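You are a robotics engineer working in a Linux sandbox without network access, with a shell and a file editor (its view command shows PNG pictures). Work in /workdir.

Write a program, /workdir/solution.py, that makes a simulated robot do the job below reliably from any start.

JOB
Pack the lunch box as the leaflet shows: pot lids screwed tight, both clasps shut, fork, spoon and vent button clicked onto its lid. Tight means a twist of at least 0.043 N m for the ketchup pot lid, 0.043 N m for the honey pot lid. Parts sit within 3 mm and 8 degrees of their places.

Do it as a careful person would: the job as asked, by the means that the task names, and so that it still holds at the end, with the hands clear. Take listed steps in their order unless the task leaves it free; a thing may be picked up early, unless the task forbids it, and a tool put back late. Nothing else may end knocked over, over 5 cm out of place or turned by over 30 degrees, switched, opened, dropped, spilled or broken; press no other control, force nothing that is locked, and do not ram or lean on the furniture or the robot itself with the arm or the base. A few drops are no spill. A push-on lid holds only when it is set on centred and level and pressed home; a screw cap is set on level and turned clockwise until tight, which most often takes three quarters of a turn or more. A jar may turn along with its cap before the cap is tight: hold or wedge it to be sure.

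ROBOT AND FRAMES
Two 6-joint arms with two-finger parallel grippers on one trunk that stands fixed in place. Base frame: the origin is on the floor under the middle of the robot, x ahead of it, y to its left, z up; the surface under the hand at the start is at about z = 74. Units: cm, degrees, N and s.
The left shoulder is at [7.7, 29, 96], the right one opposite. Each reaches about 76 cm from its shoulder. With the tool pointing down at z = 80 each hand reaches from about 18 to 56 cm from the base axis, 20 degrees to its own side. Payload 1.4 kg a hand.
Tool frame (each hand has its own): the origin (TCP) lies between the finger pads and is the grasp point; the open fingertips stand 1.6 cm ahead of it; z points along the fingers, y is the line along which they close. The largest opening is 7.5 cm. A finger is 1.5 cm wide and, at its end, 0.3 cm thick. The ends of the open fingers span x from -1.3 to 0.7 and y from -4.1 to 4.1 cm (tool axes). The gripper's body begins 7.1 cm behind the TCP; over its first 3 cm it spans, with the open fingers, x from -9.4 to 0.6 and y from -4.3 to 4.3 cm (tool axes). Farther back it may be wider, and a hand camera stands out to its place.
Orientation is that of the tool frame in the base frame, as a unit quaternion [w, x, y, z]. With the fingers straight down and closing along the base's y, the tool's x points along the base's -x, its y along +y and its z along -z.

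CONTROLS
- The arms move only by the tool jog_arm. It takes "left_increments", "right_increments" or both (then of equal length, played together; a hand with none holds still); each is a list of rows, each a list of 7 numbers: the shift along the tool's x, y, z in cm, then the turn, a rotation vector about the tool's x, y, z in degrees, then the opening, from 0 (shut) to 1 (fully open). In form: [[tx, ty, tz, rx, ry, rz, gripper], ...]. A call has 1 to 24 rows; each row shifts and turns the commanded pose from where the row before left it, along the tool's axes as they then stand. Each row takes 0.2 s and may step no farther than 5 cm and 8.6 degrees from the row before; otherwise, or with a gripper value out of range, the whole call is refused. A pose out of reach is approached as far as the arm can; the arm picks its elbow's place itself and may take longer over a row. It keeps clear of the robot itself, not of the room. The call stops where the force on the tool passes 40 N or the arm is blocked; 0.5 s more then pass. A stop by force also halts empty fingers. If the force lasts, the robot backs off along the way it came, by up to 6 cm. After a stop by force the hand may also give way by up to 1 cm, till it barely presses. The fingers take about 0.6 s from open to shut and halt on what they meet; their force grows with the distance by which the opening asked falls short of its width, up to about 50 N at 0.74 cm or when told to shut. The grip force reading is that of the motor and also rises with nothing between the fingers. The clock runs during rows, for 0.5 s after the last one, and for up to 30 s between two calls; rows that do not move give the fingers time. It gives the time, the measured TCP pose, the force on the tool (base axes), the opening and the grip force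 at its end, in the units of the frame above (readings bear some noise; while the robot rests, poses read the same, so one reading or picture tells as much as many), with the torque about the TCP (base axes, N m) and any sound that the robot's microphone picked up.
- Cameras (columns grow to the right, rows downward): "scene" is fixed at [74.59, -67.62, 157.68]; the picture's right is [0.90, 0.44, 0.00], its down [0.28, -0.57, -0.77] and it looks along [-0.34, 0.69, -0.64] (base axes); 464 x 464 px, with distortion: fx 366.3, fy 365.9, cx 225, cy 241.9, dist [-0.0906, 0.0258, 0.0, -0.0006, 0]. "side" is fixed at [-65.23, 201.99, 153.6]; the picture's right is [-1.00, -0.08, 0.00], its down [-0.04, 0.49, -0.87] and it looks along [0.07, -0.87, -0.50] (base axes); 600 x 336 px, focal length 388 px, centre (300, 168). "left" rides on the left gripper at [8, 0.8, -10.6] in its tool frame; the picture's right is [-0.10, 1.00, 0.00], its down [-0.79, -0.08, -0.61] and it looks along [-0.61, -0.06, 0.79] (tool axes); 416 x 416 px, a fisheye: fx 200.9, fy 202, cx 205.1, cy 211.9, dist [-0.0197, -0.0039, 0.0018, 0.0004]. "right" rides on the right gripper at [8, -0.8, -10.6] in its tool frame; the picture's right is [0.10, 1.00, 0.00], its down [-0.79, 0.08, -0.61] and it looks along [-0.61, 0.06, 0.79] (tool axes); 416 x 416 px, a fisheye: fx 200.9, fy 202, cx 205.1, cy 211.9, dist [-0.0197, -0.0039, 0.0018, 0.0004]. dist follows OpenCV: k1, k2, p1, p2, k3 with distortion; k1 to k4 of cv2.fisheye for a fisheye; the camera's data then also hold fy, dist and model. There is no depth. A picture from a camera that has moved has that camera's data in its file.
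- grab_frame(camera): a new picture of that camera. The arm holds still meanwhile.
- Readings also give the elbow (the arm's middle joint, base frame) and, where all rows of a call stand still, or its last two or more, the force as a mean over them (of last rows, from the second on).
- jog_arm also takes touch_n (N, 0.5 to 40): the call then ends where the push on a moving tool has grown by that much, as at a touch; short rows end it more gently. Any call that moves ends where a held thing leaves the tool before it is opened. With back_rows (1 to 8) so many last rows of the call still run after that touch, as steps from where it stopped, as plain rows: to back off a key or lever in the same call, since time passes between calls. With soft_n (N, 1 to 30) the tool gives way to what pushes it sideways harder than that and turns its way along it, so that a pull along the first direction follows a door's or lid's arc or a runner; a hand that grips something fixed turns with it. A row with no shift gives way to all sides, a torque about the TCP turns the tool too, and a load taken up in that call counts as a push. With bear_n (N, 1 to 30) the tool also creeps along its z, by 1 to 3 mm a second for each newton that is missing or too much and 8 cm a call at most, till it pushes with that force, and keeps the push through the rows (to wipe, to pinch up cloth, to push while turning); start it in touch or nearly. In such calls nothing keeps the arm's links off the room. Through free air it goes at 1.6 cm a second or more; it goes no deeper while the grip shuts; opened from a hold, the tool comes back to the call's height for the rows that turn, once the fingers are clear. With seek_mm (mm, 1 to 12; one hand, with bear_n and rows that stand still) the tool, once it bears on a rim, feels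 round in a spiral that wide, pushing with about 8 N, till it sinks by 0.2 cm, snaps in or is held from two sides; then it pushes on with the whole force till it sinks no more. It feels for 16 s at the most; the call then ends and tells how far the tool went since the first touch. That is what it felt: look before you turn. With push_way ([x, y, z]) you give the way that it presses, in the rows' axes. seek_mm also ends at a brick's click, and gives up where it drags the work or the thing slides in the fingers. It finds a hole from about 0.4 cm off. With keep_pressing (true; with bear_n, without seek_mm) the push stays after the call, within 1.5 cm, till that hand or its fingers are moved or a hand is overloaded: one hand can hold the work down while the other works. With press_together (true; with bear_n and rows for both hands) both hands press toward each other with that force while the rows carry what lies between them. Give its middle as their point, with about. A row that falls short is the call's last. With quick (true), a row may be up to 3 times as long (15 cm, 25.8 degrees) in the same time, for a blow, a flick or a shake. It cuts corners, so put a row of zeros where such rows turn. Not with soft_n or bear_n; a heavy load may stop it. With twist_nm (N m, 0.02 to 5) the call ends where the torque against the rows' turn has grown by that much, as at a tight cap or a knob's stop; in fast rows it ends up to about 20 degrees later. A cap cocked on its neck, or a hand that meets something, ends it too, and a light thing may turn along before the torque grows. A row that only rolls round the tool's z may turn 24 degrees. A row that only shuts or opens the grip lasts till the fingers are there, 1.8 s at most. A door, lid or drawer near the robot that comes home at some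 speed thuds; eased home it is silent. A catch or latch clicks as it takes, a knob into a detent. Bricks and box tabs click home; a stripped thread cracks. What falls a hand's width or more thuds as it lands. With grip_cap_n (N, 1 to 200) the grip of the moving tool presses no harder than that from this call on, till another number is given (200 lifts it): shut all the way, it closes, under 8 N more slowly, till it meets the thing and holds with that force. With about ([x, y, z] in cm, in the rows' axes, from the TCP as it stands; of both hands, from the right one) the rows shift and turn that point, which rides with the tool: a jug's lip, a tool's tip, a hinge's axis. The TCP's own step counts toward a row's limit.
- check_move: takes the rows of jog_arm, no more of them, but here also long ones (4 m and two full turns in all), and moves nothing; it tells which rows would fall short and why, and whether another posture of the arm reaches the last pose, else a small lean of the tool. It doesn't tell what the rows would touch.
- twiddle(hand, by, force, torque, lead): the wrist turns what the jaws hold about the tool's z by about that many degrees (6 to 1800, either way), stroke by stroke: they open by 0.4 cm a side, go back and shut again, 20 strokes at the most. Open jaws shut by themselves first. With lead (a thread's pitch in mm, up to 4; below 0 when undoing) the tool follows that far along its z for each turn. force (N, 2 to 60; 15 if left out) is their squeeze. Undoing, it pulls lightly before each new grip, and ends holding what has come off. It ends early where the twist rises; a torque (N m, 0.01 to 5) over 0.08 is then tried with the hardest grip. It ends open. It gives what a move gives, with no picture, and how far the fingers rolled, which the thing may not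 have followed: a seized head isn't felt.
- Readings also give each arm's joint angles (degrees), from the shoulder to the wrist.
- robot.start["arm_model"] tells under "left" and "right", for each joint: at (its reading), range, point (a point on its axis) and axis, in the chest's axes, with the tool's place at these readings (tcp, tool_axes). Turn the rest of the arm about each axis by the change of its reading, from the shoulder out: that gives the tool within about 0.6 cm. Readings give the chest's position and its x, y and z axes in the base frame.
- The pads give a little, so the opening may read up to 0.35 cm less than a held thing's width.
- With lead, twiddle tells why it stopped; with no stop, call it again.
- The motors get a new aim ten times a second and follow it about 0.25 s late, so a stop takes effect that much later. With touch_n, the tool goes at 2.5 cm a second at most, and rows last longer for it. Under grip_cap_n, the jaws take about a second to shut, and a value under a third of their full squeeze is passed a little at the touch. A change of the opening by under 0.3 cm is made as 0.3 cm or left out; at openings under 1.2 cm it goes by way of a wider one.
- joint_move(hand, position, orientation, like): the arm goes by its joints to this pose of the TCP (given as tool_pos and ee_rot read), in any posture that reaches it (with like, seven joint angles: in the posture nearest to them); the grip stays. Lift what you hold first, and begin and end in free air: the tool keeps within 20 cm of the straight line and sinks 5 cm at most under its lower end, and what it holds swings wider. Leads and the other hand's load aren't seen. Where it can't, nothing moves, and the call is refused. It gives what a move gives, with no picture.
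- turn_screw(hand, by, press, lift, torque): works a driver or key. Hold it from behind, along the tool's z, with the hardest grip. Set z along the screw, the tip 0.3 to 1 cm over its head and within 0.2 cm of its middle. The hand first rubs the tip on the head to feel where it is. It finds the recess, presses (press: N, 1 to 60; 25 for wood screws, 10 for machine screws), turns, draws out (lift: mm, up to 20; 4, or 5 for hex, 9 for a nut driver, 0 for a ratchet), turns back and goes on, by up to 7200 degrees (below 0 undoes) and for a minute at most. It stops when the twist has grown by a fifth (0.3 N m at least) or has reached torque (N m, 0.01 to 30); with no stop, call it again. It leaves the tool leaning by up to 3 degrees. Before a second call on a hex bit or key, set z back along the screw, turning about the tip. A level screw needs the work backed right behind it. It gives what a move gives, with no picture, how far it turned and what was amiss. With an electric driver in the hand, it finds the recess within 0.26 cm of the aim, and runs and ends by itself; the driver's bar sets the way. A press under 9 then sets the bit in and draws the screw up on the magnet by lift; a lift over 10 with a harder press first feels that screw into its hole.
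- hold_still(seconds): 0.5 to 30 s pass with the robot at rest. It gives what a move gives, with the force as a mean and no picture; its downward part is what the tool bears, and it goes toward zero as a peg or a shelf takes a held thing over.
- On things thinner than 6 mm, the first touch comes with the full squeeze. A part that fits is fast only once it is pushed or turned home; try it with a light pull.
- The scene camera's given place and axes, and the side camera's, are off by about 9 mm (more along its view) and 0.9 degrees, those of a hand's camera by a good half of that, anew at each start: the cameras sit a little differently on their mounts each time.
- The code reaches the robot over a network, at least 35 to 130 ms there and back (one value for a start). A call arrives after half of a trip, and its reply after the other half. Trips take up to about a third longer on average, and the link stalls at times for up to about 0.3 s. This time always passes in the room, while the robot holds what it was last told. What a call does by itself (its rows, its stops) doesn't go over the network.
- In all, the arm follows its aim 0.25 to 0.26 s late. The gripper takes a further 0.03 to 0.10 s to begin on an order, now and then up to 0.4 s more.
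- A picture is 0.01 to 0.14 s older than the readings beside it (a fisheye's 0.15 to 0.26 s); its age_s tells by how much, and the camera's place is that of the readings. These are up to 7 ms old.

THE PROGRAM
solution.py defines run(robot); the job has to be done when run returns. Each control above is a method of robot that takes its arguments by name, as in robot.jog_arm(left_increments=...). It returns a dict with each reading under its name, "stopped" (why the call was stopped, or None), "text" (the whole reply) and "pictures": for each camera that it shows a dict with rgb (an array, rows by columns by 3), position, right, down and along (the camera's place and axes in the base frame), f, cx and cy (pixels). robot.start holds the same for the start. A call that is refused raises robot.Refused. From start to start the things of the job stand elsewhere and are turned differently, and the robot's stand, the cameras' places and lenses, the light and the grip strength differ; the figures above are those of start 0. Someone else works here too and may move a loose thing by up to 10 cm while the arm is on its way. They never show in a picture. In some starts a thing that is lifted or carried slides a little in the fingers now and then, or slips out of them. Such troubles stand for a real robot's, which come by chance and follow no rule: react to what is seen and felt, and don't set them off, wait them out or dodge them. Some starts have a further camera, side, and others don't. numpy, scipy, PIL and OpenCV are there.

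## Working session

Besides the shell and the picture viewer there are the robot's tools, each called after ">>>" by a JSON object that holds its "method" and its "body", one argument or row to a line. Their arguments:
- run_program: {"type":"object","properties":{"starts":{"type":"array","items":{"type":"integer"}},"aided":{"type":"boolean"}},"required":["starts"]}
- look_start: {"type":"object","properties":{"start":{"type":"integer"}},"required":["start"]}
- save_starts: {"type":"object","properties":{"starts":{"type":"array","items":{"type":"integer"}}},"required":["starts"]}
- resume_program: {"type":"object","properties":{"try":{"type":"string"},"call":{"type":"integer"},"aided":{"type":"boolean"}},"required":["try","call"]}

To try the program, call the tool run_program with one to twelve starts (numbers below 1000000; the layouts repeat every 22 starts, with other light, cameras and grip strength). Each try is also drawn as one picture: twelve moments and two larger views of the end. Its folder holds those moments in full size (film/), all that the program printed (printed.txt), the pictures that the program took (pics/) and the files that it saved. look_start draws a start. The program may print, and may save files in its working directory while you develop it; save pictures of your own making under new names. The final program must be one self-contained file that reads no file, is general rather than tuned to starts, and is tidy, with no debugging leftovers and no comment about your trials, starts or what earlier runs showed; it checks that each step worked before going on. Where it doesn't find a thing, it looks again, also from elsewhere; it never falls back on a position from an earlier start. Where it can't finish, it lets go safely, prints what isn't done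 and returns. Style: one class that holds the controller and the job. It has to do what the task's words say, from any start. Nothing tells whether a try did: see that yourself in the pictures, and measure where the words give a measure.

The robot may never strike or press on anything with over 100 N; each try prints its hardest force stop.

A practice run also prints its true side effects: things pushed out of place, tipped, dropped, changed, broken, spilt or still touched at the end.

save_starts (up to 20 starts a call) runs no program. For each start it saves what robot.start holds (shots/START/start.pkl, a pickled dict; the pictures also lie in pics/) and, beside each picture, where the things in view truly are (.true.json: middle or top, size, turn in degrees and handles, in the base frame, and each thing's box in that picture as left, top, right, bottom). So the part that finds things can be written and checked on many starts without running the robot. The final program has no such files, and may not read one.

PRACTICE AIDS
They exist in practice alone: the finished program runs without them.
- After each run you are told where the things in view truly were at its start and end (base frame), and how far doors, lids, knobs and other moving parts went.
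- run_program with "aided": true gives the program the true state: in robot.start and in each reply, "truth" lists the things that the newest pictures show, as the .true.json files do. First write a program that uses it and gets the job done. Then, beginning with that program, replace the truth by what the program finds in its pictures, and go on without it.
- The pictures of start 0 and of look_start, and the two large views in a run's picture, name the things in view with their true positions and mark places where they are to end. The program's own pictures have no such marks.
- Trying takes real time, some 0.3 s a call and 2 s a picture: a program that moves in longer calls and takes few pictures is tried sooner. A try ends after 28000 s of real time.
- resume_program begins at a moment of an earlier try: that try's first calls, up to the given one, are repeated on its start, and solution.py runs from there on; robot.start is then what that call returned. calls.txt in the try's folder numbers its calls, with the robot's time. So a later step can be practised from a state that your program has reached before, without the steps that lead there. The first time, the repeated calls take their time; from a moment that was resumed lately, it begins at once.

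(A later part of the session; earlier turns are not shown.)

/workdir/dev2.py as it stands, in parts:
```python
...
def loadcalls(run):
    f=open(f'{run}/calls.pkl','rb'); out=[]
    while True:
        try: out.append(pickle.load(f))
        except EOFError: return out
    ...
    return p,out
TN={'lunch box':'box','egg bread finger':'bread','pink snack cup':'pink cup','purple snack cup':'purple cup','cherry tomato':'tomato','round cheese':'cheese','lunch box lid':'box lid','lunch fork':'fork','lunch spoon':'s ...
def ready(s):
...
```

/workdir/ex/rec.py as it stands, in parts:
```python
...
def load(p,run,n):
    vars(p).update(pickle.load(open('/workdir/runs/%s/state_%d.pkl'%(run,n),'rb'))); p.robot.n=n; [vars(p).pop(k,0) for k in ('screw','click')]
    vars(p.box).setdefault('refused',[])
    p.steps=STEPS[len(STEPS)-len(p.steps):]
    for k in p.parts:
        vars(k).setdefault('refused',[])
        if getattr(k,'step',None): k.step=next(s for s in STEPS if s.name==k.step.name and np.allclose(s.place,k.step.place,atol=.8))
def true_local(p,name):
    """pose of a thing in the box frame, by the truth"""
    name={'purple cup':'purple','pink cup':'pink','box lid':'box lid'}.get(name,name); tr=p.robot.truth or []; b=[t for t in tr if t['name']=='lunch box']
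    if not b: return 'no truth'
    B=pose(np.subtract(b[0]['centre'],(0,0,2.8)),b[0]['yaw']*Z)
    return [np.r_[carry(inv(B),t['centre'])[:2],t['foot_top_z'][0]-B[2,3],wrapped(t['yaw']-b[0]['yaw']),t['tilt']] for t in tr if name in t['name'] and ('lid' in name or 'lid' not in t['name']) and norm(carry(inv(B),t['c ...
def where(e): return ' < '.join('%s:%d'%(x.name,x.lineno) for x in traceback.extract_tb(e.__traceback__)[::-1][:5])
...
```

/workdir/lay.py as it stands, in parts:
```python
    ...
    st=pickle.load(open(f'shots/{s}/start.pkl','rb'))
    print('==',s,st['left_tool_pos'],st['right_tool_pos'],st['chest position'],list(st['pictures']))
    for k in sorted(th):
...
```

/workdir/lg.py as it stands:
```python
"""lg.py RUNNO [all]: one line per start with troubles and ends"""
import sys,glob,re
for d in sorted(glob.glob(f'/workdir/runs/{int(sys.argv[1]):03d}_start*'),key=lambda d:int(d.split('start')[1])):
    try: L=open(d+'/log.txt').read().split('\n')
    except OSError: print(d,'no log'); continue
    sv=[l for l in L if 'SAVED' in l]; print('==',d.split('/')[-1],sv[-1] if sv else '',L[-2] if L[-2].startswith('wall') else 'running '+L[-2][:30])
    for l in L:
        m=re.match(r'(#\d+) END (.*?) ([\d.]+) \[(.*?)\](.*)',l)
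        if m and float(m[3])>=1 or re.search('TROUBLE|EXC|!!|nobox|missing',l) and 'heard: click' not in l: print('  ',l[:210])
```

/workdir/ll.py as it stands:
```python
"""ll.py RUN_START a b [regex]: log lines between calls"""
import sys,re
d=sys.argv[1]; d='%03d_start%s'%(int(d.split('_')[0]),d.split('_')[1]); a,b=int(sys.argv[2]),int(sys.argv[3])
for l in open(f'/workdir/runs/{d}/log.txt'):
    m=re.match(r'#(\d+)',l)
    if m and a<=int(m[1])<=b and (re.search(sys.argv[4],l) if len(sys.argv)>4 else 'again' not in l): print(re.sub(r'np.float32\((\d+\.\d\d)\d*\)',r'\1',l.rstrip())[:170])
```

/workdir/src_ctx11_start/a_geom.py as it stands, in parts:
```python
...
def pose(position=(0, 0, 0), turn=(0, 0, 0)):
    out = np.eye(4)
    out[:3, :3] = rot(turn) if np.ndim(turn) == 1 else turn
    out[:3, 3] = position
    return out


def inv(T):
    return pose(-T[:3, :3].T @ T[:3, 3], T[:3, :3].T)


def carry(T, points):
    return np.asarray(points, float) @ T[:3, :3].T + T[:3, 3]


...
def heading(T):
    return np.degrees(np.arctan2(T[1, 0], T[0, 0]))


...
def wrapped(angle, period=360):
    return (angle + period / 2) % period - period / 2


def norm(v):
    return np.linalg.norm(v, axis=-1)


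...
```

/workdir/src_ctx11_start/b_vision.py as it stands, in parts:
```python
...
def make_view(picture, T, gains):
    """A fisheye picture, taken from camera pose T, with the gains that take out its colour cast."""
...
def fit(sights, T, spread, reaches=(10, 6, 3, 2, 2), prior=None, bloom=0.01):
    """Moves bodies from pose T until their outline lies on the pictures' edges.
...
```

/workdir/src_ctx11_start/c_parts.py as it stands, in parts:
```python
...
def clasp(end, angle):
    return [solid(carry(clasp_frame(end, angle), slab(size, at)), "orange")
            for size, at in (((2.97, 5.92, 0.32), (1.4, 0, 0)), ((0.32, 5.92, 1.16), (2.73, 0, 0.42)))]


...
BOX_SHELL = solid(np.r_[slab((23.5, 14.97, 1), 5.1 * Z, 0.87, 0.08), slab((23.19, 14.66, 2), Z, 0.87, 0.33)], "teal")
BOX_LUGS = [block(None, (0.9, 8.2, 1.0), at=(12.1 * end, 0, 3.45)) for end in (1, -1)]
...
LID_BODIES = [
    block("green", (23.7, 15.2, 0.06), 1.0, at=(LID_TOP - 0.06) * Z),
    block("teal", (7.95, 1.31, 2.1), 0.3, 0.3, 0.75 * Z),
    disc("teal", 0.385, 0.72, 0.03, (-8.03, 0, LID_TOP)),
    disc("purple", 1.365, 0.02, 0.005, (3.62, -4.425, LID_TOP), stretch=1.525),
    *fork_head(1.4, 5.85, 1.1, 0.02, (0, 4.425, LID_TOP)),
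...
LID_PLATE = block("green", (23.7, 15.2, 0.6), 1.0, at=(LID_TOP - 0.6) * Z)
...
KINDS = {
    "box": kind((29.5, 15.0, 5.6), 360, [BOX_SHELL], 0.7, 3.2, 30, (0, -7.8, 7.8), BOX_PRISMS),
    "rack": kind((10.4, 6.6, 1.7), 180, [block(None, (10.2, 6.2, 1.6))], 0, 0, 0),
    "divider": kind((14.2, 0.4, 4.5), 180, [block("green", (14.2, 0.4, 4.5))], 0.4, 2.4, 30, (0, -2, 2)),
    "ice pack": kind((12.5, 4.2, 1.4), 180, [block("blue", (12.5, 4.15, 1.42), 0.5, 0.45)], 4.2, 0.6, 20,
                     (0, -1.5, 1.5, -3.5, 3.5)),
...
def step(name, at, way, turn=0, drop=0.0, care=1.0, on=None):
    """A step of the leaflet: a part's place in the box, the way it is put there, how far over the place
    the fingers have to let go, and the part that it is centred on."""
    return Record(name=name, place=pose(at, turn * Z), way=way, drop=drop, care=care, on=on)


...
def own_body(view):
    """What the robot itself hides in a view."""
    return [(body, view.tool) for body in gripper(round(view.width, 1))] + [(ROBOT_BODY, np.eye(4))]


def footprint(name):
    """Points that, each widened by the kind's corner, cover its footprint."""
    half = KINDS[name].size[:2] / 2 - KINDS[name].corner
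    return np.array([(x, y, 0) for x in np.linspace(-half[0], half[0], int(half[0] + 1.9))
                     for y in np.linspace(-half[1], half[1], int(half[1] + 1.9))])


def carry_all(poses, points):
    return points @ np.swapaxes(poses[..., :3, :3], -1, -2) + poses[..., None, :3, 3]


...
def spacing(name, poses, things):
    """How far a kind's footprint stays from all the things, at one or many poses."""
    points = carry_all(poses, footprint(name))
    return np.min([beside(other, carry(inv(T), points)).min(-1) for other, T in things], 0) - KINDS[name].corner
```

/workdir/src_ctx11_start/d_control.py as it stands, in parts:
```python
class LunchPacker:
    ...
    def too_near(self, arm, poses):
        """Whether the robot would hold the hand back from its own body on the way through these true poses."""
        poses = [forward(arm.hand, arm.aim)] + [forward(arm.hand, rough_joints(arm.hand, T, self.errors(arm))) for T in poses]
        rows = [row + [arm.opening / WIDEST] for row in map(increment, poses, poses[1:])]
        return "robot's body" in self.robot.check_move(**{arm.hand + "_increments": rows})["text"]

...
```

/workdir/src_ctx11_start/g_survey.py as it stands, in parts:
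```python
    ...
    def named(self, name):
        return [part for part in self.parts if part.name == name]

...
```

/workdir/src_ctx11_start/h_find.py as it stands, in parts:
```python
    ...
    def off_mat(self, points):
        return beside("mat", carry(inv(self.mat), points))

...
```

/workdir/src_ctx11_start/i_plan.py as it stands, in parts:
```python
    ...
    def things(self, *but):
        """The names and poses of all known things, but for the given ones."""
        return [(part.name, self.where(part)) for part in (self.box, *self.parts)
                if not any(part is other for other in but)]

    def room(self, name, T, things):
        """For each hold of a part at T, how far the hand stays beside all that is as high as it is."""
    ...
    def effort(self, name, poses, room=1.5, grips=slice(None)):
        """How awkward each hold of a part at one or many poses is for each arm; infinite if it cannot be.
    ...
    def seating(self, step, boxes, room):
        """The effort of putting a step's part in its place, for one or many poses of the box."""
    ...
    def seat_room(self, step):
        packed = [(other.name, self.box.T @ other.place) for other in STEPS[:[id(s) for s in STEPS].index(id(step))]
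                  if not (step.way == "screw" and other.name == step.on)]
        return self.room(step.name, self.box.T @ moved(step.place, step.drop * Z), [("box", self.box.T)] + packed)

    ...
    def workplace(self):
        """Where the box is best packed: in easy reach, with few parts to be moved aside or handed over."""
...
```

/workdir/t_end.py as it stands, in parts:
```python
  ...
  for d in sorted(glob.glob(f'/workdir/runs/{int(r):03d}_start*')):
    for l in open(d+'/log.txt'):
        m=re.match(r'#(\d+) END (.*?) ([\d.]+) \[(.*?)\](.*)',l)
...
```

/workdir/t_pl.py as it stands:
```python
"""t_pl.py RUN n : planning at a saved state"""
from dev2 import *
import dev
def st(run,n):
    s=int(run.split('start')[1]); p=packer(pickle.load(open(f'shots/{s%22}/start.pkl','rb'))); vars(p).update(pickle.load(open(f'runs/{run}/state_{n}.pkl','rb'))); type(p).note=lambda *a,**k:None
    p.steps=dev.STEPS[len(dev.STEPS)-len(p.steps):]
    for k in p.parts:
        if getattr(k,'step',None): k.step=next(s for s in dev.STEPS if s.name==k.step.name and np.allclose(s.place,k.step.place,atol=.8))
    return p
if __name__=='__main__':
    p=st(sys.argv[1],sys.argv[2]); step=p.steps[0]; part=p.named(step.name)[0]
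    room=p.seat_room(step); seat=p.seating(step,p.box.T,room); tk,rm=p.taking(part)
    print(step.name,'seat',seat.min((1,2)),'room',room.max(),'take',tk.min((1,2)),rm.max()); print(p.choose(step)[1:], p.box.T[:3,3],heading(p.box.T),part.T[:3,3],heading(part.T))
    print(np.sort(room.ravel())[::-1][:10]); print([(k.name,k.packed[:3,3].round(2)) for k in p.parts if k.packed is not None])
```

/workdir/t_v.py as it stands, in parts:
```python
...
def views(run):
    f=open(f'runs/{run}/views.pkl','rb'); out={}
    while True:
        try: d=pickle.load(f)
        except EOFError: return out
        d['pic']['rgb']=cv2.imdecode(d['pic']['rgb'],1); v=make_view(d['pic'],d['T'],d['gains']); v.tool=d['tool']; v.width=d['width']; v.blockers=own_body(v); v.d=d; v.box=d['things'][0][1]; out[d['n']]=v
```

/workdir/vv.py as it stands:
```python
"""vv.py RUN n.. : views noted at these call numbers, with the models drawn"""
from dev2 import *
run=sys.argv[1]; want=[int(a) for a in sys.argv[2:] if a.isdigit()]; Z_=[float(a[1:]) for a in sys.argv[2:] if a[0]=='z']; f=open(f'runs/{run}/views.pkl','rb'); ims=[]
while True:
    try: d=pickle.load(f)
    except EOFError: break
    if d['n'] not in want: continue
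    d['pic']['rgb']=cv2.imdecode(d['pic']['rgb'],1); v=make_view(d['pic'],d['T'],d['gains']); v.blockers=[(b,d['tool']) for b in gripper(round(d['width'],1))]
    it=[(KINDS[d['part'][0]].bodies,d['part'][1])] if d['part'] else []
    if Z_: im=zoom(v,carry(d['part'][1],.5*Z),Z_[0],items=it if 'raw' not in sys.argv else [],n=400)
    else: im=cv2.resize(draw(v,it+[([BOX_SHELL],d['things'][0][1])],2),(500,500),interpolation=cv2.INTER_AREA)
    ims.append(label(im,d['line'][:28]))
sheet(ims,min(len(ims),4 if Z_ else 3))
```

```bash
cd /workdir && cat > t_pl2.py <<'E'
from t_pl import *
p=st('040_start13',204); step=p.steps[0]; part=p.named(step.name)[0]
print(p.mat[:3,3],heading(p.mat)); print([(n,T[:2,3].round(1),round(heading(T))) for n,T in p.things()])
name,kind=part.name,KINDS[part.name]; things=p.things(part)
taking = p.taking(part)[0].min(-1); seating=p.seating(step,p.box.T,p.seat_room(step)).min(-1)
poses = np.array([pose(turn=turn * Z) for turn in range(0, kind.period or 1, 15)])
places = np.array([pose((x, y, 0)) for x in np.arange(-35, 36, 1.) for y in np.arange(-15, 16, 1.)])
poses = (p.mat @ places[:, None] @ poses).reshape(-1, 4, 4)
base = footprint(name) * (0.65 if kind.size[0] > 11 else 1)
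poses = poses[p.off_mat(carry_all(poses, base)).max(-1) < -0.8 - min(kind.corner, 1.5)]
space = np.minimum(spacing(name, poses, things), 4); poses=poses[space>.5]; space=space[space>.5]; print(len(poses))
ok=np.abs(poses[:,1,3])<22; poses=poses[ok]; space=space[ok]; print(len(poses))
def cost(e): return [(end+e.min(-1)).min((-2,-1)) for end in (taking,seating)]
C=np.concatenate([np.transpose(cost(p.effort(name,b))) for b in np.array_split(poses,len(poses)//50+1)])
for k in np.argsort(C.sum(1))[:12]: print(poses[k][:2,3].round(1),round(heading(poses[k])),space[k].round(1),C[k].round(1),np.round(cost(p.effort(name,poses[k],p.room(name,poses[k],things))),1))
t=time.time(); type(p).note=lambda self,*a:print(a); B=p.workplace(); print(B[:2,3],heading(B),time.time()-t)
E
python3 t_pl2.py
```

```text
[41.25  6.   74.8 ] 89.5
[('box', array([40.2,  2.5]), -101), ('divider', array([39.4, -1.3]), -11), ('divider', array([40.9,  6.3]), -11), ('ice pack', array([ 45.7, -28.2]), 115), ('bread', array([ 28.2, -22.7]), 36), ('bread', array([ 27. , -30.4]), 1), ('purple cup', array([ 59.9, -30.4]), -4), ('pink cup', array([ 25.1, -11.9]), 1), ('cheese', array([24.8,  4.7]), -2), ('tomato', array([ 37. , -27.7]), -3), ('honey pot', array([42.4, 23.7]), 6), ('ketchup pot', array([29.1, 14. ]), -3), ('honey pot lid', array([28.7, 40.9]), 3), ('ketchup pot lid', array([22.8, 30.1]), -1), ('box lid', array([46.9, 41.1]), 100), ('vent button', array([22.3, 19.5]), 0), ('spoon', array([32.2, 26. ]), 29), ('fork', array([31.9, 34.9]), -1), ('rack', array([ 50. , -16.5]), 0)]
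824
511
[29.2  5.1] 90 0.6 [0.1 0.7] [ 2. inf]
[28.2 -2.9] -106 0.5 [0.1 0.7] [4.4 inf]
[28.2 -1.9] -106 0.9 [0.1 0.7] [4.3 inf]
[28.2 -0.9] -106 1.0 [0.1 0.7] [3.2 inf]
[28.2  0.1] -106 0.7 [0.1 0.7] [2.4 2.7]
[28.2  1.1] -106 0.5 [0.1 0.7] [1.4 1.6]
[29.2  2.1] -106 0.6 [0.1 0.7] [4.5 inf]
[29.2  3.1] -106 0.8 [0.1 0.7] [5.3 inf]
[29.2  4.1] -106 0.7 [0.1 0.7] [5.9 inf]
[ 31.1 -15.9] -166 0.6 [0.1 2.6] [2.3 3.9]
[30.4 20.1] -150 0.6 [3.  0.7] [3.3 1. ]
[32.4 21.1] -150 0.5 [3.2 0.7] [3.5 0.9]
('workplace', array([40.16,  2.51]), np.float64(-100.69731857719157), np.float64(24.21675865683032), np.float64(120.69941470075054))
('workplace', array([40.,  4.]), np.float64(-114.00000000000001), np.float64(26.492430905600667), np.float64(125.75286748798715))
('workplace', array([40.,  2.]), np.float64(-66.0), np.float64(26.80953641684658), np.float64(27.506189643765904))
[40.  2.] -66.0 16.287201642990112
```

```bash
cd /workdir && python3 lg.py 40 | awk '/start12/,/start13/' | cut -c1-220 | head -40
```

```text
== 040_start12 #1199 SAVED end wall 2697 cpu 95 mem 270
   #233 END ice pack 1.23 [0.07 .25 .08 -.32 .55 -.02] [-7.68 .33 .40 .00 .00]
   #256 END ice pack 1.19 [0.05 -.24 -.02 .45 .02 .69] [-7.82 -.26 .40 1.00 .00]
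   #267 !! [] stopped in row 9 (right hand): the held thing left the tool; the commanded pose is now the measured one
   #268 !! [] stopped in row 2 (right hand): the held thing left the tool; the commanded pose is now the measured one
   #268 TROUBLE the bread has slipped out of the fingers lose:925 < send:910 < go:970 < lift:1752 < fetch:1832
   #326 TROUBLE the fingers missed the bread pick:1742 < fetch:1831 < pack:1844 < attempt:2116
   #379 TROUBLE the bread is not where it was locate:1638 < approach:1719 < pick:1728 < fetch:1831 < pack:1844
   #465 !! [] stopped in row 9 (right hand): the held thing left the tool; the commanded pose is now the measured one
   #511 END purple cup 1.13 [0.03 .24 .03 .69 -.87 -.02] [0.08 -3.40 .40 61.0 .00]
   #519 !! [] stopped in row 5 (left hand): the held thing left the tool; the commanded pose is now the measured one
   #536 END purple cup 1.73 [0.08 -.35 .11 .41 .30 -.49] [0.03 -4.03 .40 54.0 .00]
   #566 END purple cup 1.91 [0.06 .40 .10 .05 .15 -.24] [0.02 -3.27 .40 54.0 .00]
   #625 END cheese 2.14 [0.05 .45 .08 -.09 -1.33 .26] [0.06 -3.18 .80 -16.0 .00]
   #654 !! ["right hand out of reach, approached as far as the arm can: row 10 (row 10: the arm would meet the robot's body; short by 1.0 cm and 0.0 degrees)"] 
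   #657 !! ["right hand out of reach, approached as far as the arm can: row 1 (row 1: the arm would meet the robot's body; short by 1.6 cm and 3.0 degrees)"] 
   #658 !! ["right hand out of reach, approached as far as the arm can: row 1 (row 1: the arm would meet the robot's body; short by 1.5 cm and 2.0 degrees)"] 
   #659 !! ["right hand out of reach, approached as far as the arm can: row 1 (row 1: the arm would meet the robot's body; short by 1.3 cm and 2.0 degrees)"] 
   #660 !! ["right hand out of reach, approached as far as the arm can: row 1 (row 1: the arm would meet the robot's body; short by 1.5 cm and 3.0 degrees)"] 
   #660 TROUBLE the fingers do not get down beside the honey pot pick:1736 < fetch:1831 < pack:1844 < attempt:2116
   #714 !! ["right hand out of reach, approached as far as the arm can: row 10 (row 10: the arm would meet the robot's body; short by 0.5 cm and 0.0 degrees)"] 
   #715 !! ["right hand out of reach, approached as far as the arm can: row 1 (row 1: the arm would meet the robot's body; short by 0.5 cm and 1.0 degrees)"] 
   #716 !! ["right hand out of reach, approached as far as the arm can: row 1 (row 1: the arm would meet the robot's body; short by 0.5 cm and 1.0 degrees)"] 
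   #717 !! ["right hand out of reach, approached as far as the arm can: row 1 (row 1: the arm would meet the robot's body; short by 0.5 cm and 1.0 degrees)"] 
   #718 !! ["right hand out of reach, approached as far as the arm can: row 1 (row 1: the arm would meet the robot's body; short by 0.5 cm and 1.0 degrees)"] 
   #719 !! ["right hand out of reach, approached as far as the arm can: row 1 (row 1: the arm would meet the robot's body; short by 0.5 cm and 1.0 degrees)"] 
   #720 !! ["right hand out of reach, approached as far as the arm can: row 1 (row 1: the arm would meet the robot's body; short by 0.5 cm and 1.0 degrees)"] 
   #721 !! ["right hand out of reach, approached as far as the arm can: row 1 (row 1: the arm would meet the robot's body; short by 0.4 cm and 1.0 degrees)"] 
   #722 !! ["right hand out of reach, approached as far as the arm can: row 1 (row 1: the arm would meet the robot's body; short by 0.4 cm and 1.0 degrees)"] 
   #723 !! ["right hand out of reach, approached as far as the arm can: row 1 (row 1: the arm would meet the robot's body; short by 0.4 cm and 1.0 degrees)"] 
   #724 !! ["right hand out of reach, approached as far as the arm can: row 1 (row 1: the arm would meet the robot's body; short by 0.5 cm and 1.0 degrees)"] 
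   #725 !! ["right hand out of reach, approached as far as the arm can: row 1 (row 1: the arm would meet the robot's body; short by 0.7 cm and 1.0 degrees)"] 
   #726 !! ["right hand out of reach, approached as far as the arm can: row 1 (row 1: the arm would meet the robot's body; short by 0.7 cm and 1.0 degrees)"] 
   #727 !! ["right hand out of reach, approached as far as the arm can: row 1 (row 1: the arm would meet the robot's body; short by 0.7 cm and 1.0 degrees)"] 
   #728 !! ["right hand out of reach, approached as far as the arm can: row 1 (row 1: the arm would meet the robot's body; short by 0.8 cm and 1.0 degrees)"] 
   #728 TROUBLE the fingers do not get down beside the honey pot pick:1736 < fetch:1831 < pack:1844 < attempt:2116
   #809 TROUBLE the ketchup pot is out of reach allowed_plan:1705 < approach:1711 < pick:1728 < fetch:1831 < pack:1844
   #820 TROUBLE the fingers missed the ketchup pot pick:1742 < set_aside:1782 < fetch:1830 < pack:1844 < attempt:2116
== 040_start13 #399 SAVED ice pack wall 840 cpu 61 mem 269
```

```bash
cd /workdir && python3 ll.py 40_12 640 835 'PLAN|TROUBLE|refused|locate|down|picked|found' | cut -c1-160 | awk '/refused/{n++; if(n>3) next} {print}' | head -40; cat > t_x.py <<'E'
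from dev2 import *
C=loadcalls('runs/040_start12')
for i,(n,k,r) in enumerate(C):
    if 645<=i<=657:
        print(i,n,{a:(len(b) if hasattr(b,'__len__') else b) for a,b in k.items()},r.get('right_tool_pos'),r.get('right_joint angles'), r['text'][:300].replace('\n',' | ') if n=='check_move' else '')
E
python3 t_x.py
```

```text
#650 PLAN honey pot right 2.93 7.00 1.50
#653 locate honey pot [0.10 .07 -.02 .60 -5.33 2.50] 23.92 0.89 0.32
#660 TROUBLE the fingers do not get down beside the honey pot pick:1736 < fetch:1831 < pack:1844 < attempt:2116
#711 PLAN honey pot right 3.15 7.00 1.50
#713 locate honey pot [-.02 -.00 -.16 -.18 -1.22 -1.70] 20.48 0.89 0.34
#728 TROUBLE the fingers do not get down beside the honey pot pick:1736 < fetch:1831 < pack:1844 < attempt:2116
#779 PLAN honey pot right 2.93 7.00 1.50
#781 locate honey pot [-.11 -.05 -.19 -1.45 1.88 -3.50] 16.70 0.84 0.34
#786 down [-.08 -.19 -.12 -.37 .27 -.07]
#787 picked [-.09 -.19 -.10 -.34 .34 -.04] 4.02 12.40
#805 refused ketchup pot -0.56
#806 refused ketchup pot -0.58
#807 refused ketchup pot -0.64
#809 TROUBLE the ketchup pot is out of reach allowed_plan:1705 < approach:1711 < pick:1728 < fetch:1831 < pack:1844
#813 PLAN ketchup pot right 1.21 7.00 1.50
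#815 locate ketchup pot [-.17 -.04 -.13 -1.85 1.54 .75] 15.60 0.90 0.37
#819 down [0.03 .20 .20 .68 .02 -.16]
#820 picked [0.04 .21 .23 .71 .00 -.13] 4.06 0.00
#820 TROUBLE the fingers missed the ketchup pot pick:1742 < set_aside:1782 < fetch:1830 < pack:1844 < attempt:2116
645 jog_arm {'grip_cap_n': 200, 'right_increments': 3} [44.62, 0.43, 79.2] [43.0, 59.3, 0.0, 58.6, 58.6, 90.1, -68.8] 
646 jog_arm {'right_increments': 8} [44.74, 0.17, 84.47] [42.7, 56.4, 0.0, 52.0, 68.2, 90.0, -68.9] 
647 grab_frame {'camera': 5} None None 
648 jog_arm {'right_increments': 21} [43.11, -1.19, 85.12] [37.3, 57.3, 0.0, 48.3, 69.8, 90.1, 5.7] 
649 grab_frame {'camera': 5} None None 
650 check_move {'right_increments': 3} None None every row is in reach
651 jog_arm {'right_increments': 24} [27.74, -3.18, 82.96] [50.7, 21.4, 0.0, 113.8, 34.4, 100.1, 45.0] 
652 jog_arm {'right_increments': 1} [27.74, -3.19, 82.95] [50.7, 21.4, 0.0, 113.8, 34.4, 100.1, 45.0] 
653 grab_frame {'camera': 5} None None 
654 jog_arm {'right_increments': 11} [21.7, -3.07, 79.53] [61.4, 17.9, 0.0, 128.9, 20.9, 105.0, 53.1] 
655 jog_arm {'right_increments': 2} [22.1, -2.47, 79.55] [61.5, 18.0, 0.0, 129.0, 19.0, 105.3, 53.1] 
656 jog_arm {'right_increments': 2} [22.09, -2.23, 79.57] [61.5, 18.0, 0.0, 129.0, 18.4, 104.9, 53.2] 
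657 jog_arm {'right_increments': 2} [21.99, -2.36, 79.4] [61.5, 18.1, 0.0, 129.4, 18.2, 104.9, 53.2] 
```

```bash
cd /workdir && python3 ll.py 40_2 616 830 'PLAN|TROUBLE|aligned|sunk|stroke|back|END|!!|put|picked|SAVED' | cut -c1-150 | head -70
```

```text
#616 END honey pot 0.83 [-.07 .01 -.03 3.59 3.45 .60] [7.86 -3.56 .40 -49.0 .00]
#616 SAVED ketchup pot
#616 PLAN ketchup pot right 2.73 21.00 1.50
#624 picked [0.14 .10 -.00 -.81 .17 .07] 4.00 11.20
#647 aligned [-.01 -.00 .71 .26 .38 .08]
#649 sunk [0.03 -.03 -.01 -.09 .26 .09]
#649 put [0.03 -.03 -.01 -.09 .26 .09] 95.52 0.47
#654 END ketchup pot 0.56 [0.00 .01 .07 3.31 -.57 .59] [7.74 3.64 .40 74.0 .00]
#654 SAVED honey pot lid
#654 PLAN honey pot lid left 0.00 0.00 1.50
#661 picked [0.08 .05 .10 -.39 .07 .17] 4.26 10.30
#671 PLAN honey pot lid right 2.38 21.00 1.50
#677 picked [-.02 -.05 .12 -.01 .14 -.21] 4.21 16.10
#696 aligned [-.04 .15 1.06 1.03 -.51 .03]
#700 sunk [0.07 -.05 .13 -.15 -.95 -.01]
#701 stroke 90 [-.12 -.46 -.47 -1.33 -.28 -90.0] 4.23 [-2.08 -1.82 15.8] 0.06
#704 back [-.12 -.31 -.47 -.71 -.03 30.0]
#706 stroke 210 [-.01 -.45 -.98 -1.34 -.66 -90.4] 4.21 [-.86 -2.38 12.3] 0.08
#709 back [-.04 -.38 -.50 -.89 .35 29.8]
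#711 stroke 330 [-.05 -.51 -.97 -1.27 -.79 -90.4] 4.23 [-2.15 -2.51 13.3] 0.06
#714 back [-.03 -.31 -.63 -.97 .34 30.1]
#716 stroke 450 [0.10 -.38 -1.48 -1.20 -1.30 -89.3] 4.19 [1.65 -2.49 10.8] 0.24
#719 back [0.18 -.43 -.63 -.99 .20 30.2]
#721 stroke 570 [0.27 -.41 -1.61 -1.09 -1.29 -89.7] 4.16 [-.03 -3.04 10.2] 0.21
#722 put [0.36 -.37 -1.29 -.49 -1.68 -90.2] 103.49 0.47
#727 END honey pot lid 1.25 [0.12 -.21 .38 -.40 4.93 1.66] [7.92 -3.43 2.90 43.0 6.00]
#727 SAVED ketchup pot lid
#727 PLAN ketchup pot lid right 1.58 14.00 1.50
#744 picked [-.25 -.18 -.24 -.09 .60 .01] 4.23 8.80
#757 aligned [0.01 -.10 .60 -.23 -.79 -.00]
#761 sunk [-.05 -.25 .04 -.96 -1.02 .06]
#762 stroke 90 [-.17 -.47 -.10 -1.28 -.63 -90.2] 4.21 [-4.65 -2.08 15.8] 0.01
#765 back [0.00 -.15 -.14 -.61 -.30 29.5]
#767 stroke 210 [-.05 -.44 -.62 -1.24 -.61 -90.1] 4.23 [-3.63 -2.40 14.1] 0.06
#770 back [-.01 -.22 -.28 -.62 -.12 29.8]
#772 stroke 330 [0.03 -.43 -.72 -1.13 -.91 -90.3] 4.23 [-4.20 -2.30 14.2] 0.01
#775 back [0.05 -.16 -.13 -.22 .03 29.7]
#777 stroke 450 [-.02 -.44 -.52 -1.21 -.81 -89.2] 4.21 [-1.13 -1.81 14.4] 0.13
#780 back [0.06 -.19 -.18 -.49 -.05 29.9]
#782 stroke 570 [-.01 -.52 -.57 -1.36 -.70 -89.9] 4.23 [-2.85 -2.35 13.3] 0.13
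#783 put [0.04 -.35 -.30 -1.02 -.56 -90.1] 82.40 0.53
#788 END ketchup pot lid 1.45 [0.02 -.30 .26 1.19 1.91 .90] [7.78 3.57 2.90 -89.0 .00]
#788 SAVED box lid
#788 PLAN box lid left 2.52 7.00 1.50
#798 !! [] stopped in row 3 (left hand): the force on the tool passed its limit at 40 N (the readings are from after the
#798 picked [0.04 .09 .41 .20 .19 .34] 1.38 22.90
#806 PLAN box lid left 8.84 35.00 1.50
#815 picked [0.06 .06 .07 .09 .23 -.24] 1.38 35.40
```

```bash
cd /workdir && python3 ll.py 40_2 806 990 'PLAN|TROUBLE|aligned|sunk|press|END|!!|put|picked|SAVED|measure|slid|nobox|under|shove|shut' | cut -c1-150 | head -70
```

```text
#806 PLAN box lid left 8.84 35.00 1.50
#815 picked [0.06 .06 .07 .09 .23 -.24] 1.38 35.40
#818 slid? [0.16 -.01 -.05 -.18 -.02 -.42] 0.69 0.70
#818 measure box lid [0.16 -.00 -.06 -.18 -.01 -.41] 0.74 0.43
#826 slid? [0.02 -.03 -.02 -.10 .06 .18] 0.73 0.73
#826 measure box lid [0.02 -.02 -.01 -.08 .06 .17] 0.76 0.40
#836 aligned [-.05 -.04 .99 -.51 .52 .06]
#840 sunk [-.09 -.13 .15 -1.29 .69 -.28]
#841 press [-.31 .46 -1.12 1.75 .69 .04] [-1.85 .66 20.5]
#842 put [-.21 -.11 -.10 -1.40 1.18 -.30] 41.70 1.50
#847 END box lid 1.01 [-.05 -.16 -.03 .62 -.52 -.56] [0.10 .00 5.20 .00 .00]
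#847 PLAN box lid right 0.27 0.00 1.50
#862 picked [-.08 .23 -.13 .07 .00 -.24] 1.38 36.00
#865 measure box lid [-.08 .02 -.03 .08 -.05 .05] 0.89 0.34
#878 measure box lid [0.00 .00 .01 -.13 -.07 .02] 0.86 0.32
#888 aligned [-.16 -.07 .56 -.16 .68 -.09]
#892 sunk [-.06 -.07 .24 -.24 .30 -.04]
#893 press [-.19 .05 -.63 .07 .17 -.63] [1.22 1.16 23.5]
#894 put [0.03 -.08 .10 .14 .13 -.67] 71.83 1.50
#899 END box lid 1.97 [0.11 .11 .21 1.58 .03 -1.09] [0.09 .30 5.20 .00 2.00]
#899 PLAN box lid right 0.27 0.00 1.50
#915 picked [-.05 -.04 -.18 .09 .09 .14] 1.38 35.80
#918 measure box lid [-.03 .02 .01 -.08 .03 .14] 0.87 0.35
#933 measure box lid [0.01 .00 .01 .01 -.04 .02] 0.88 0.34
#943 aligned [0.04 -.06 .55 .36 .28 -.03]
#947 sunk [0.10 .02 .24 .42 -.07 .03]
#948 press [-.19 .05 -.50 .15 .55 -.05] [-.30 .89 22.5]
#949 put [0.19 .01 .24 .41 -.32 -.08] 72.55 1.50
#954 END box lid 2.21 [0.20 .10 .34 1.50 -.94 .32] [0.19 .41 5.20 2.00 2.00]
#954 SAVED vent button
#959 under [0.35 -.15 -.04 -.10 -.16 .35] [13.3 59.0 82.9 18.0 32.0 24.4]
#959 under [-.13 -.06 -.03 -.23 .59 -.21] [-18.3 60.7 78.3 53.5 36.0 -15.2]
#968 shove 31 [-.31 -.64 -1.00 .76 -.49 -.28] [-2.23 27.8 4.43]
#968 shove 31 [-.53 .40 -1.23 .23 1.00 .68] [-3.82 -25.0 3.12]
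#971 nobox (0.42, 138.34)
#971 nobox (0.43, 139.04)
#971 nobox (0.43, 138.78)
#971 TROUBLE the box is not where it was seen_box:1667 < shut_clasps:2078 < attempt:2116
```

```bash
cd /workdir && grep -H "END box lid" runs/03[2-9]*/log.txt runs/04*/log.txt | sed 's/runs\///; s/\/log.txt//' | cut -c1-140; python3 vv.py 040_start2 918 933 953 ; python3 t_end.py 38 40 | cut -c1-170
```

```text
032_start3:#449 END box lid [0.00 -.00 .02 .00 -.04 -.01] [-.00 .00 5.20 .00 .00]
033_start3:#479 END box lid [0.00 -.01 .02 .18 .15 .03] [-.26 -.11 5.20 1.00 1.00]
038_start4:#795 END box lid 0.47 [-.11 -.01 -.01 -.15 -.15 .03] [-.10 .02 5.20 .00 .00]
038_start6:#761 END box lid 0.57 [-.00 -.01 .01 .01 -.45 .12] [-.02 -.10 5.20 .00 .00]
040_start12:#1062 END box lid 0.47 [0.01 -.04 -.06 .22 -.30 -.04] [0.00 .00 5.20 .00 .00]
040_start2:#847 END box lid 1.01 [-.05 -.16 -.03 .62 -.52 -.56] [0.10 .00 5.20 .00 .00]
040_start2:#899 END box lid 1.97 [0.11 .11 .21 1.58 .03 -1.09] [0.09 .30 5.20 .00 2.00]
040_start2:#954 END box lid 2.21 [0.20 .10 .34 1.50 -.94 .32] [0.19 .41 5.20 2.00 2.00]
040_start3:#694 END box lid 0.47 [0.09 .03 .04 .33 -.13 .19] [0.10 -.02 5.20 1.00 .00]
divider         n=27 true mean [0.01 0.01 0.  ] sd [0.05 0.07 0.  ] max 0.16 | est err mean [-0.03  0.01  0.02] sd [0.1  0.07 0.11]
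ice pack        n=12 true mean [ 0.03 -0.02  0.  ] sd [0.07 0.16 0.  ] max 0.35 | est err mean [-0.02  0.01  0.1 ] sd [0.05 0.04 0.05]
bread           n=21 true mean [-0.06 -0.   -0.08] sd [0.1  0.15 0.1 ] max 0.36 | est err mean [0.06 0.03 0.07] sd [0.1  0.07 0.17]
purple cup      n=12 true mean [-0.01 -0.14  0.  ] sd [0.13 0.37 0.  ] max 0.80 | est err mean [-0.    0.02  0.08] sd [0.05 0.05 0.03]
pink cup        n=14 true mean [-0.01  0.12  0.  ] sd [0.17 0.28 0.  ] max 0.67 | est err mean [ 0.03 -0.    0.12] sd [0.08 0.05 0.07]
cheese          n=8 true mean [0.01 0.07 0.  ] sd [0.11 0.22 0.  ] max 0.43 | est err mean [-0.02  0.    0.17] sd [0.05 0.03 0.09]
tomato          n=7 true mean [0.04 0.13 0.  ] sd [0.15 0.08 0.  ] max 0.29 | est err mean [ 0.03 -0.03  0.03] sd [0.06 0.06 0.11]
honey pot       n=7 true mean [ 0.01 -0.02  0.  ] sd [0.04 0.09 0.  ] max 0.14 | est err mean [-0.03 -0.01  0.02] sd [0.06 0.07 0.07]
ketchup pot     n=7 true mean [ 0.   -0.01  0.  ] sd [0.04 0.07 0.  ] max 0.14 | est err mean [0.01 0.01 0.1 ] sd [0.04 0.1  0.03]
honey pot lid   n=5 true mean [-0.04  0.05  0.  ] sd [0.08 0.07 0.  ] max 0.21 | est err mean [ 0.02 -0.14  0.15] sd [0.03 0.13 0.12]
ketchup pot lid n=5 true mean [-0.04 -0.    0.  ] sd [0.04 0.04 0.  ] max 0.10 | est err mean [ 0.02 -0.04  0.14] sd [0.03 0.13 0.07]
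box lid         n=7 true mean [0.05 0.09 0.05] sd [0.09 0.18 0.  ] max 0.45 | est err mean [-0.02 -0.08  0.02] sd [0.06 0.13 0.14]
fork            n=4 true mean [-0.03  0.   -0.05] sd [0.05 0.06 0.  ] max 0.11 | est err mean [ 0.06 -0.03  0.14] sd [0.03 0.06 0.01]
vent button     n=2 true mean [-0.01 -0.01 -0.05] sd [0.02 0.05 0.  ] max 0.07 | est err mean [ 0.04 -0.01  0.15] sd [0.   0.05 0.02]
spoon           n=3 true mean [ 0.    0.02 -0.05] sd [0.05 0.06 0.  ] max 0.09 | est err mean [-0.05 -0.03  0.06] sd [0.04 0.05 0.03]
```

View /workdir/v/a.png

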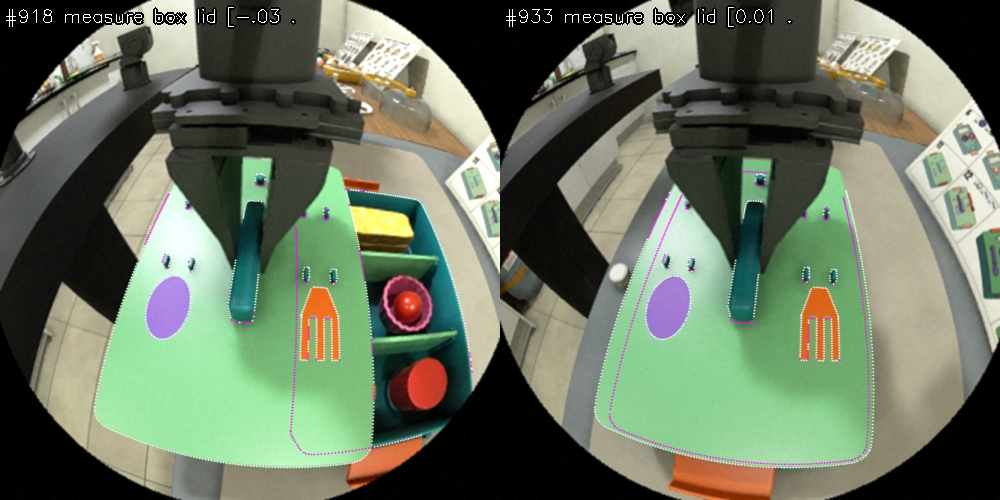

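```bash
cd /workdir && sed -n '/^def outline/,$p' src/b_vision.py | head -170
```

```text
def outline(view, bodies, T, spacing=2.5, margin=2.0):
    """Points on the bodies' outline that nothing hides, with their pixels and outward normals.

    A body without a colour gives no outline and only hides the others.
    """
    eye = view.T[:3, 3]
    local_eye = T[:3, :3].T @ (eye - T[:3, 3])
    points, outward, owner = [], [], []
    for index, body in enumerate(bodies):
        facing = body.sides[..., :3] @ local_eye + body.sides[..., 3] > 0
        shown = facing[:, 0] != facing[:, 1]
        if not body.colour or not shown.any():
            continue
        ends = body.ends[shown]
        a, b = unit(ends[:, 0] - local_eye), unit(ends[:, 1] - local_eye)
        normal = unit(np.cross(a, b))
        normal *= np.sign(np.sum(normal * body.sides[shown, :, :3].sum(1), 1))[:, None]
        length = np.r_[0, np.cumsum(norm(a - b))] * view.f[0]
        steps = np.arange(spacing / 2, length[-1], spacing)
        edge = np.searchsorted(length, steps) - 1
        part = (steps - length[edge]) / (length[edge + 1] - length[edge])
        points.append(ends[edge, 0] + part[:, None] * (ends[edge, 1] - ends[edge, 0]))
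        outward.append(normal[edge])
        owner.append(np.full(len(edge), index))
    if not points:
        return None
    points, owner = carry(T, np.concatenate(points)), np.concatenate(owner)
    outward = np.concatenate(outward) @ T[:3, :3].T
    pixels, distance = project(view, points), norm(points - eye)
    along = project(view, points + 0.01 * np.cross(outward, unit(points - eye))) - pixels
    normals = unit(along[:, ::-1] * (1, -1))
    normals *= np.sign(np.sum(normals * (project(view, points + 0.01 * outward) - pixels), 1))[:, None]
    keep = in_picture(view, pixels + 3 * normals) & in_picture(view, pixels - 3 * normals)
    if keep.sum() < 3:
        return None
    points, pixels, normals, distance, owner = (v[keep] for v in (points, pixels, normals, distance, owner))
    outer, inner = sight(view, pixels + margin * normals), sight(view, pixels - margin * normals)
    colours = np.array([body.colour or "" for body in bodies])[owner]
    alike = np.array([body.alike or "" for body in bodies])[owner]
    keep = np.ones(len(points), bool)
    for index, body in enumerate(bodies if len(bodies) > 1 else ()):
        reach = entry(body, T, eye, outer)
        hides = (reach < distance - 0.6) | ((alike == body.alike) & (reach < np.inf))
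        keep &= ~(hides & (owner != index))
    for body, place in view.blockers:
        reach = entry(body, place, eye, np.r_[outer, inner]).reshape(2, -1)
        keep &= (reach.min(0) > distance - 0.1) & ((alike != body.alike) | (reach[0] == np.inf))
    if keep.sum() < 3:
        return None
    return Record(points=points[keep], pixels=pixels[keep], normals=normals[keep], colours=colours[keep])


def find_edges(view, line, reach):
    """Where, along each normal, the picture shows the outline, and how clearly."""
    fine = reach <= 3
    step = 0.5 if fine else 1.0
    offsets = np.arange(-reach - 3, reach + 3.01, step)
    grid = line.pixels[:, None] + offsets[:, None] * line.normals[:, None]
    match = np.zeros(grid.shape[:2], np.float32)
    for colour in set(line.colours):
        match[line.colours == colour] = sample(tint(view, colour), grid[line.colours == colour])
    pad = int(3 / step)
    total = np.cumsum(np.pad(match, ((0, 0), (1, 0))), 1)
    index = np.arange(pad, len(offsets) - pad)
    drop = (total[:, index] - total[:, index - pad] - total[:, index + pad + 1] + total[:, index + 1]) / pad
    mix = sample(view.picture["rgb"], grid) * view.gains @ MIX
    change = mix[:, index - 1] + mix[:, index - 2] - mix[:, index + 1] - mix[:, index + 2]
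    score = norm(change)
    score[line.colours == "dark"] = -2 * change[line.colours == "dark", :, 0]
    white = line.colours == "white"  # lighter or darker than what is around it, as the light falls
    score[white] = np.hypot(120 * change[white, :, 0] / (mix[white][:, index, 0] + 8), norm(change[white, :, 1:]))
    drop[white] = np.maximum(drop[white], 0.3 if fine else score[white] / 80)
    score = np.maximum(score if fine else drop, 0) * in_picture(view, grid[:, index])
    best = np.argmax(score * (1 - 0.4 * (offsets[index] / reach) ** 2), 1).clip(1, len(index) - 2)
    rows = np.arange(len(best))
    for _ in range(2):
        best = (best + np.argmax([score[rows, best + k] for k in (-1, 0, 1)], 0) - 1).clip(1, len(index) - 2)
    before, peak, after = (score[rows, best + k] for k in (-1, 0, 1))
    shift = np.clip(0.5 * (before - after) / np.minimum(before - 2 * peak + after, -1e-6), -1, 1)
    weight = ramp(peak, 4, 16) * ramp(drop[rows, best], -0.05, 0.3) if fine else ramp(peak, 0.1, 0.6)
    return offsets[index][best] + shift * step, weight * (peak >= np.maximum(before, after))


def slopes(view, line, T):
    """How far the outline moves outward, in pixels, with each way of nudging pose T."""
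    by_shift = np.stack([np.sum((project(view, line.points + 0.01 * axis) - line.pixels) * line.normals, 1)
                         for axis in (X, Y, Z)], 1) / 0.01
    return np.c_[by_shift, np.radians(np.cross(line.points - T[:3, 3], by_shift))]


def fit(sights, T, spread, reaches=(10, 6, 3, 2, 2), prior=None, bloom=0.01):
    """Moves bodies from pose T until their outline lies on the pictures' edges.

    sights are pairs of a view and the bodies; spread is how far the pose may be from the prior
    (six numbers, or a covariance), and bloom how many pixels too large or small the whole may look.
    The result tells the pose and how much of the outline was met.
    """
    prior = T if prior is None else prior
    belief = np.linalg.inv(spread) if np.ndim(spread) == 2 else np.diag(1 / np.square(spread))
    out = Record(T=T, cov=np.linalg.inv(belief), support=0.0, count=0, length=0, miss=np.inf)
    belief = block_diag(belief, 1 / bloom ** 2)
    for reach in reaches:
        lines = [(view, outline(view, bodies, out.T, 2.5 if reach <= 3 else 4.0)) for view, bodies in sights]
        terms = [(slopes(view, line, out.T), *find_edges(view, line, reach)) for view, line in lines if line]
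        if not terms:
            return out
        slope, error, weight = map(np.concatenate, zip(*terms))
        slope, step, off = np.c_[slope, np.ones(len(slope))], np.zeros(7), np.r_[gap(out.T, prior), 0]
        noise = 0.7 if reach <= 3 else 0.4 * reach
        for width in (1.0 * reach, 0.5 * reach, 0.3 * reach, 0.25 * reach):
            trust = weight / (1 + ((error - slope @ step) / max(width, 0.8)) ** 2) ** 2 / noise ** 2
            normal = slope.T @ (slope * trust[:, None]) + belief
            step = np.linalg.solve(normal, slope.T @ (trust * error) - belief @ off)
        left = np.abs(error - slope @ step)
        met = weight * (left < 1.2)
        out = Record(T=nudged(out.T, step[:6]), cov=np.linalg.inv(normal)[:6, :6], support=met.mean(),
                     count=met.sum(), length=len(met), miss=np.sqrt(met @ left ** 2 / max(met.sum(), 1e-6)))
    return out


def rating(found):
    return found.support * (1.2 - 0.6 * min(found.miss, 1))
```

```bash
cd /workdir && cat > t_lid.py <<'E'
from dev2 import *
import dev
def views(run):
    f=open(f'runs/{run}/views.pkl','rb')
    while True:
        try: yield pickle.load(f)
        except EOFError: return
def tl(tr,name):
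    b=[t for t in tr if t['name']=='lunch box']; l=[t for t in tr if t['name']==name]
    if not b or not l: return None
    B=pose(np.subtract(b[0]['centre'],(0,0,2.8)),b[0]['yaw']*Z); return np.r_[carry(inv(B),l[0]['centre'])[:2],l[0]['foot_top_z'][0]-B[2,3],wrapped(l[0]['yaw']-b[0]['yaw']),l[0]['tilt']]
if __name__=='__main__':
 for run in sys.argv[1:]:
  C=loadcalls('runs/'+run)
  for d in views(run):
    if 'measure box lid' not in d['line']: continue
    B=d['things'][0][1]; L=inv(B)@d['part'][1]
    if norm(L[:2,3])>2: continue
    d['pic']['rgb']=cv2.imdecode(d['pic']['rgb'],1); v=make_view(d['pic'],d['T'],d['gains']); v.tool=d['tool']; v.width=d['width']
    v.blockers=own_body(v)+[(b,d['part'][1]) for b in LID_BODIES+[LID_PLATE]]
    f=fit([(v,[BOX_SHELL]+BOX_LUGS+clasp(1,-6.)+clasp(-1,-6.))],B,(.25,.25,.03,.05,.05,.3),(6,4,3,2,2)); L2=inv(f.T)@d['part'][1]
    print(run,d['n'],'est',L[:3,3].round(2),round(heading(L),1),'clasp',L2[:3,3].round(2),round(heading(L2),1),'%.2f %.0f'%(f.support,f.length),'true',tl(C[d['n']][2].get('truth') or [],'lunch box lid'))
E
python3 t_lid.py 040_start2 040_start3 040_start12 038_start4 038_start6
```

```text
040_start2 826 est [0.06 0.11 6.61] -0.2 clasp [0.05 0.17 6.62] 0.5 0.97 87 true [0.29 0.21 6.4  1.   1.  ]
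040_start2 878 est [-0.18 -0.11  5.78] -0.4 clasp [-0.18 -0.11  5.78] -0.3 0.00 22 true [-0.11  0.2   5.6   1.    1.  ]
040_start2 933 est [-0.18 -0.34  5.66] 0.0 clasp [-0.08  0.07  5.65] 0.2 1.00 25 true [-0.1 -0.   5.4  1.   1. ]
040_start3 673 est [0.09 0.12 5.84] -0.2 clasp [0.09 0.12 5.84] -0.2 0.00 0 true [0.  0.  5.8 0.  1. ]
040_start12 1046 est [ 0.07 -0.01  5.82] 0.0 clasp [ 0.22 -0.03  5.8 ] 0.0 1.00 11 true [0.13 0.05 5.8  0.   0.  ]
038_start4 780 est [-0.11 -0.    6.12] -0.2 clasp [-0.07 -0.12  6.12] -0.1 0.66 26 true [-0.12 -0.07  6.1   0.    0.  ]
038_start6 748 est [-0.14  0.05  5.76] 0.1 clasp [ 0.05 -0.02  5.75] 0.2 0.77 18 true [0.  0.  5.7 0.  0. ]
```

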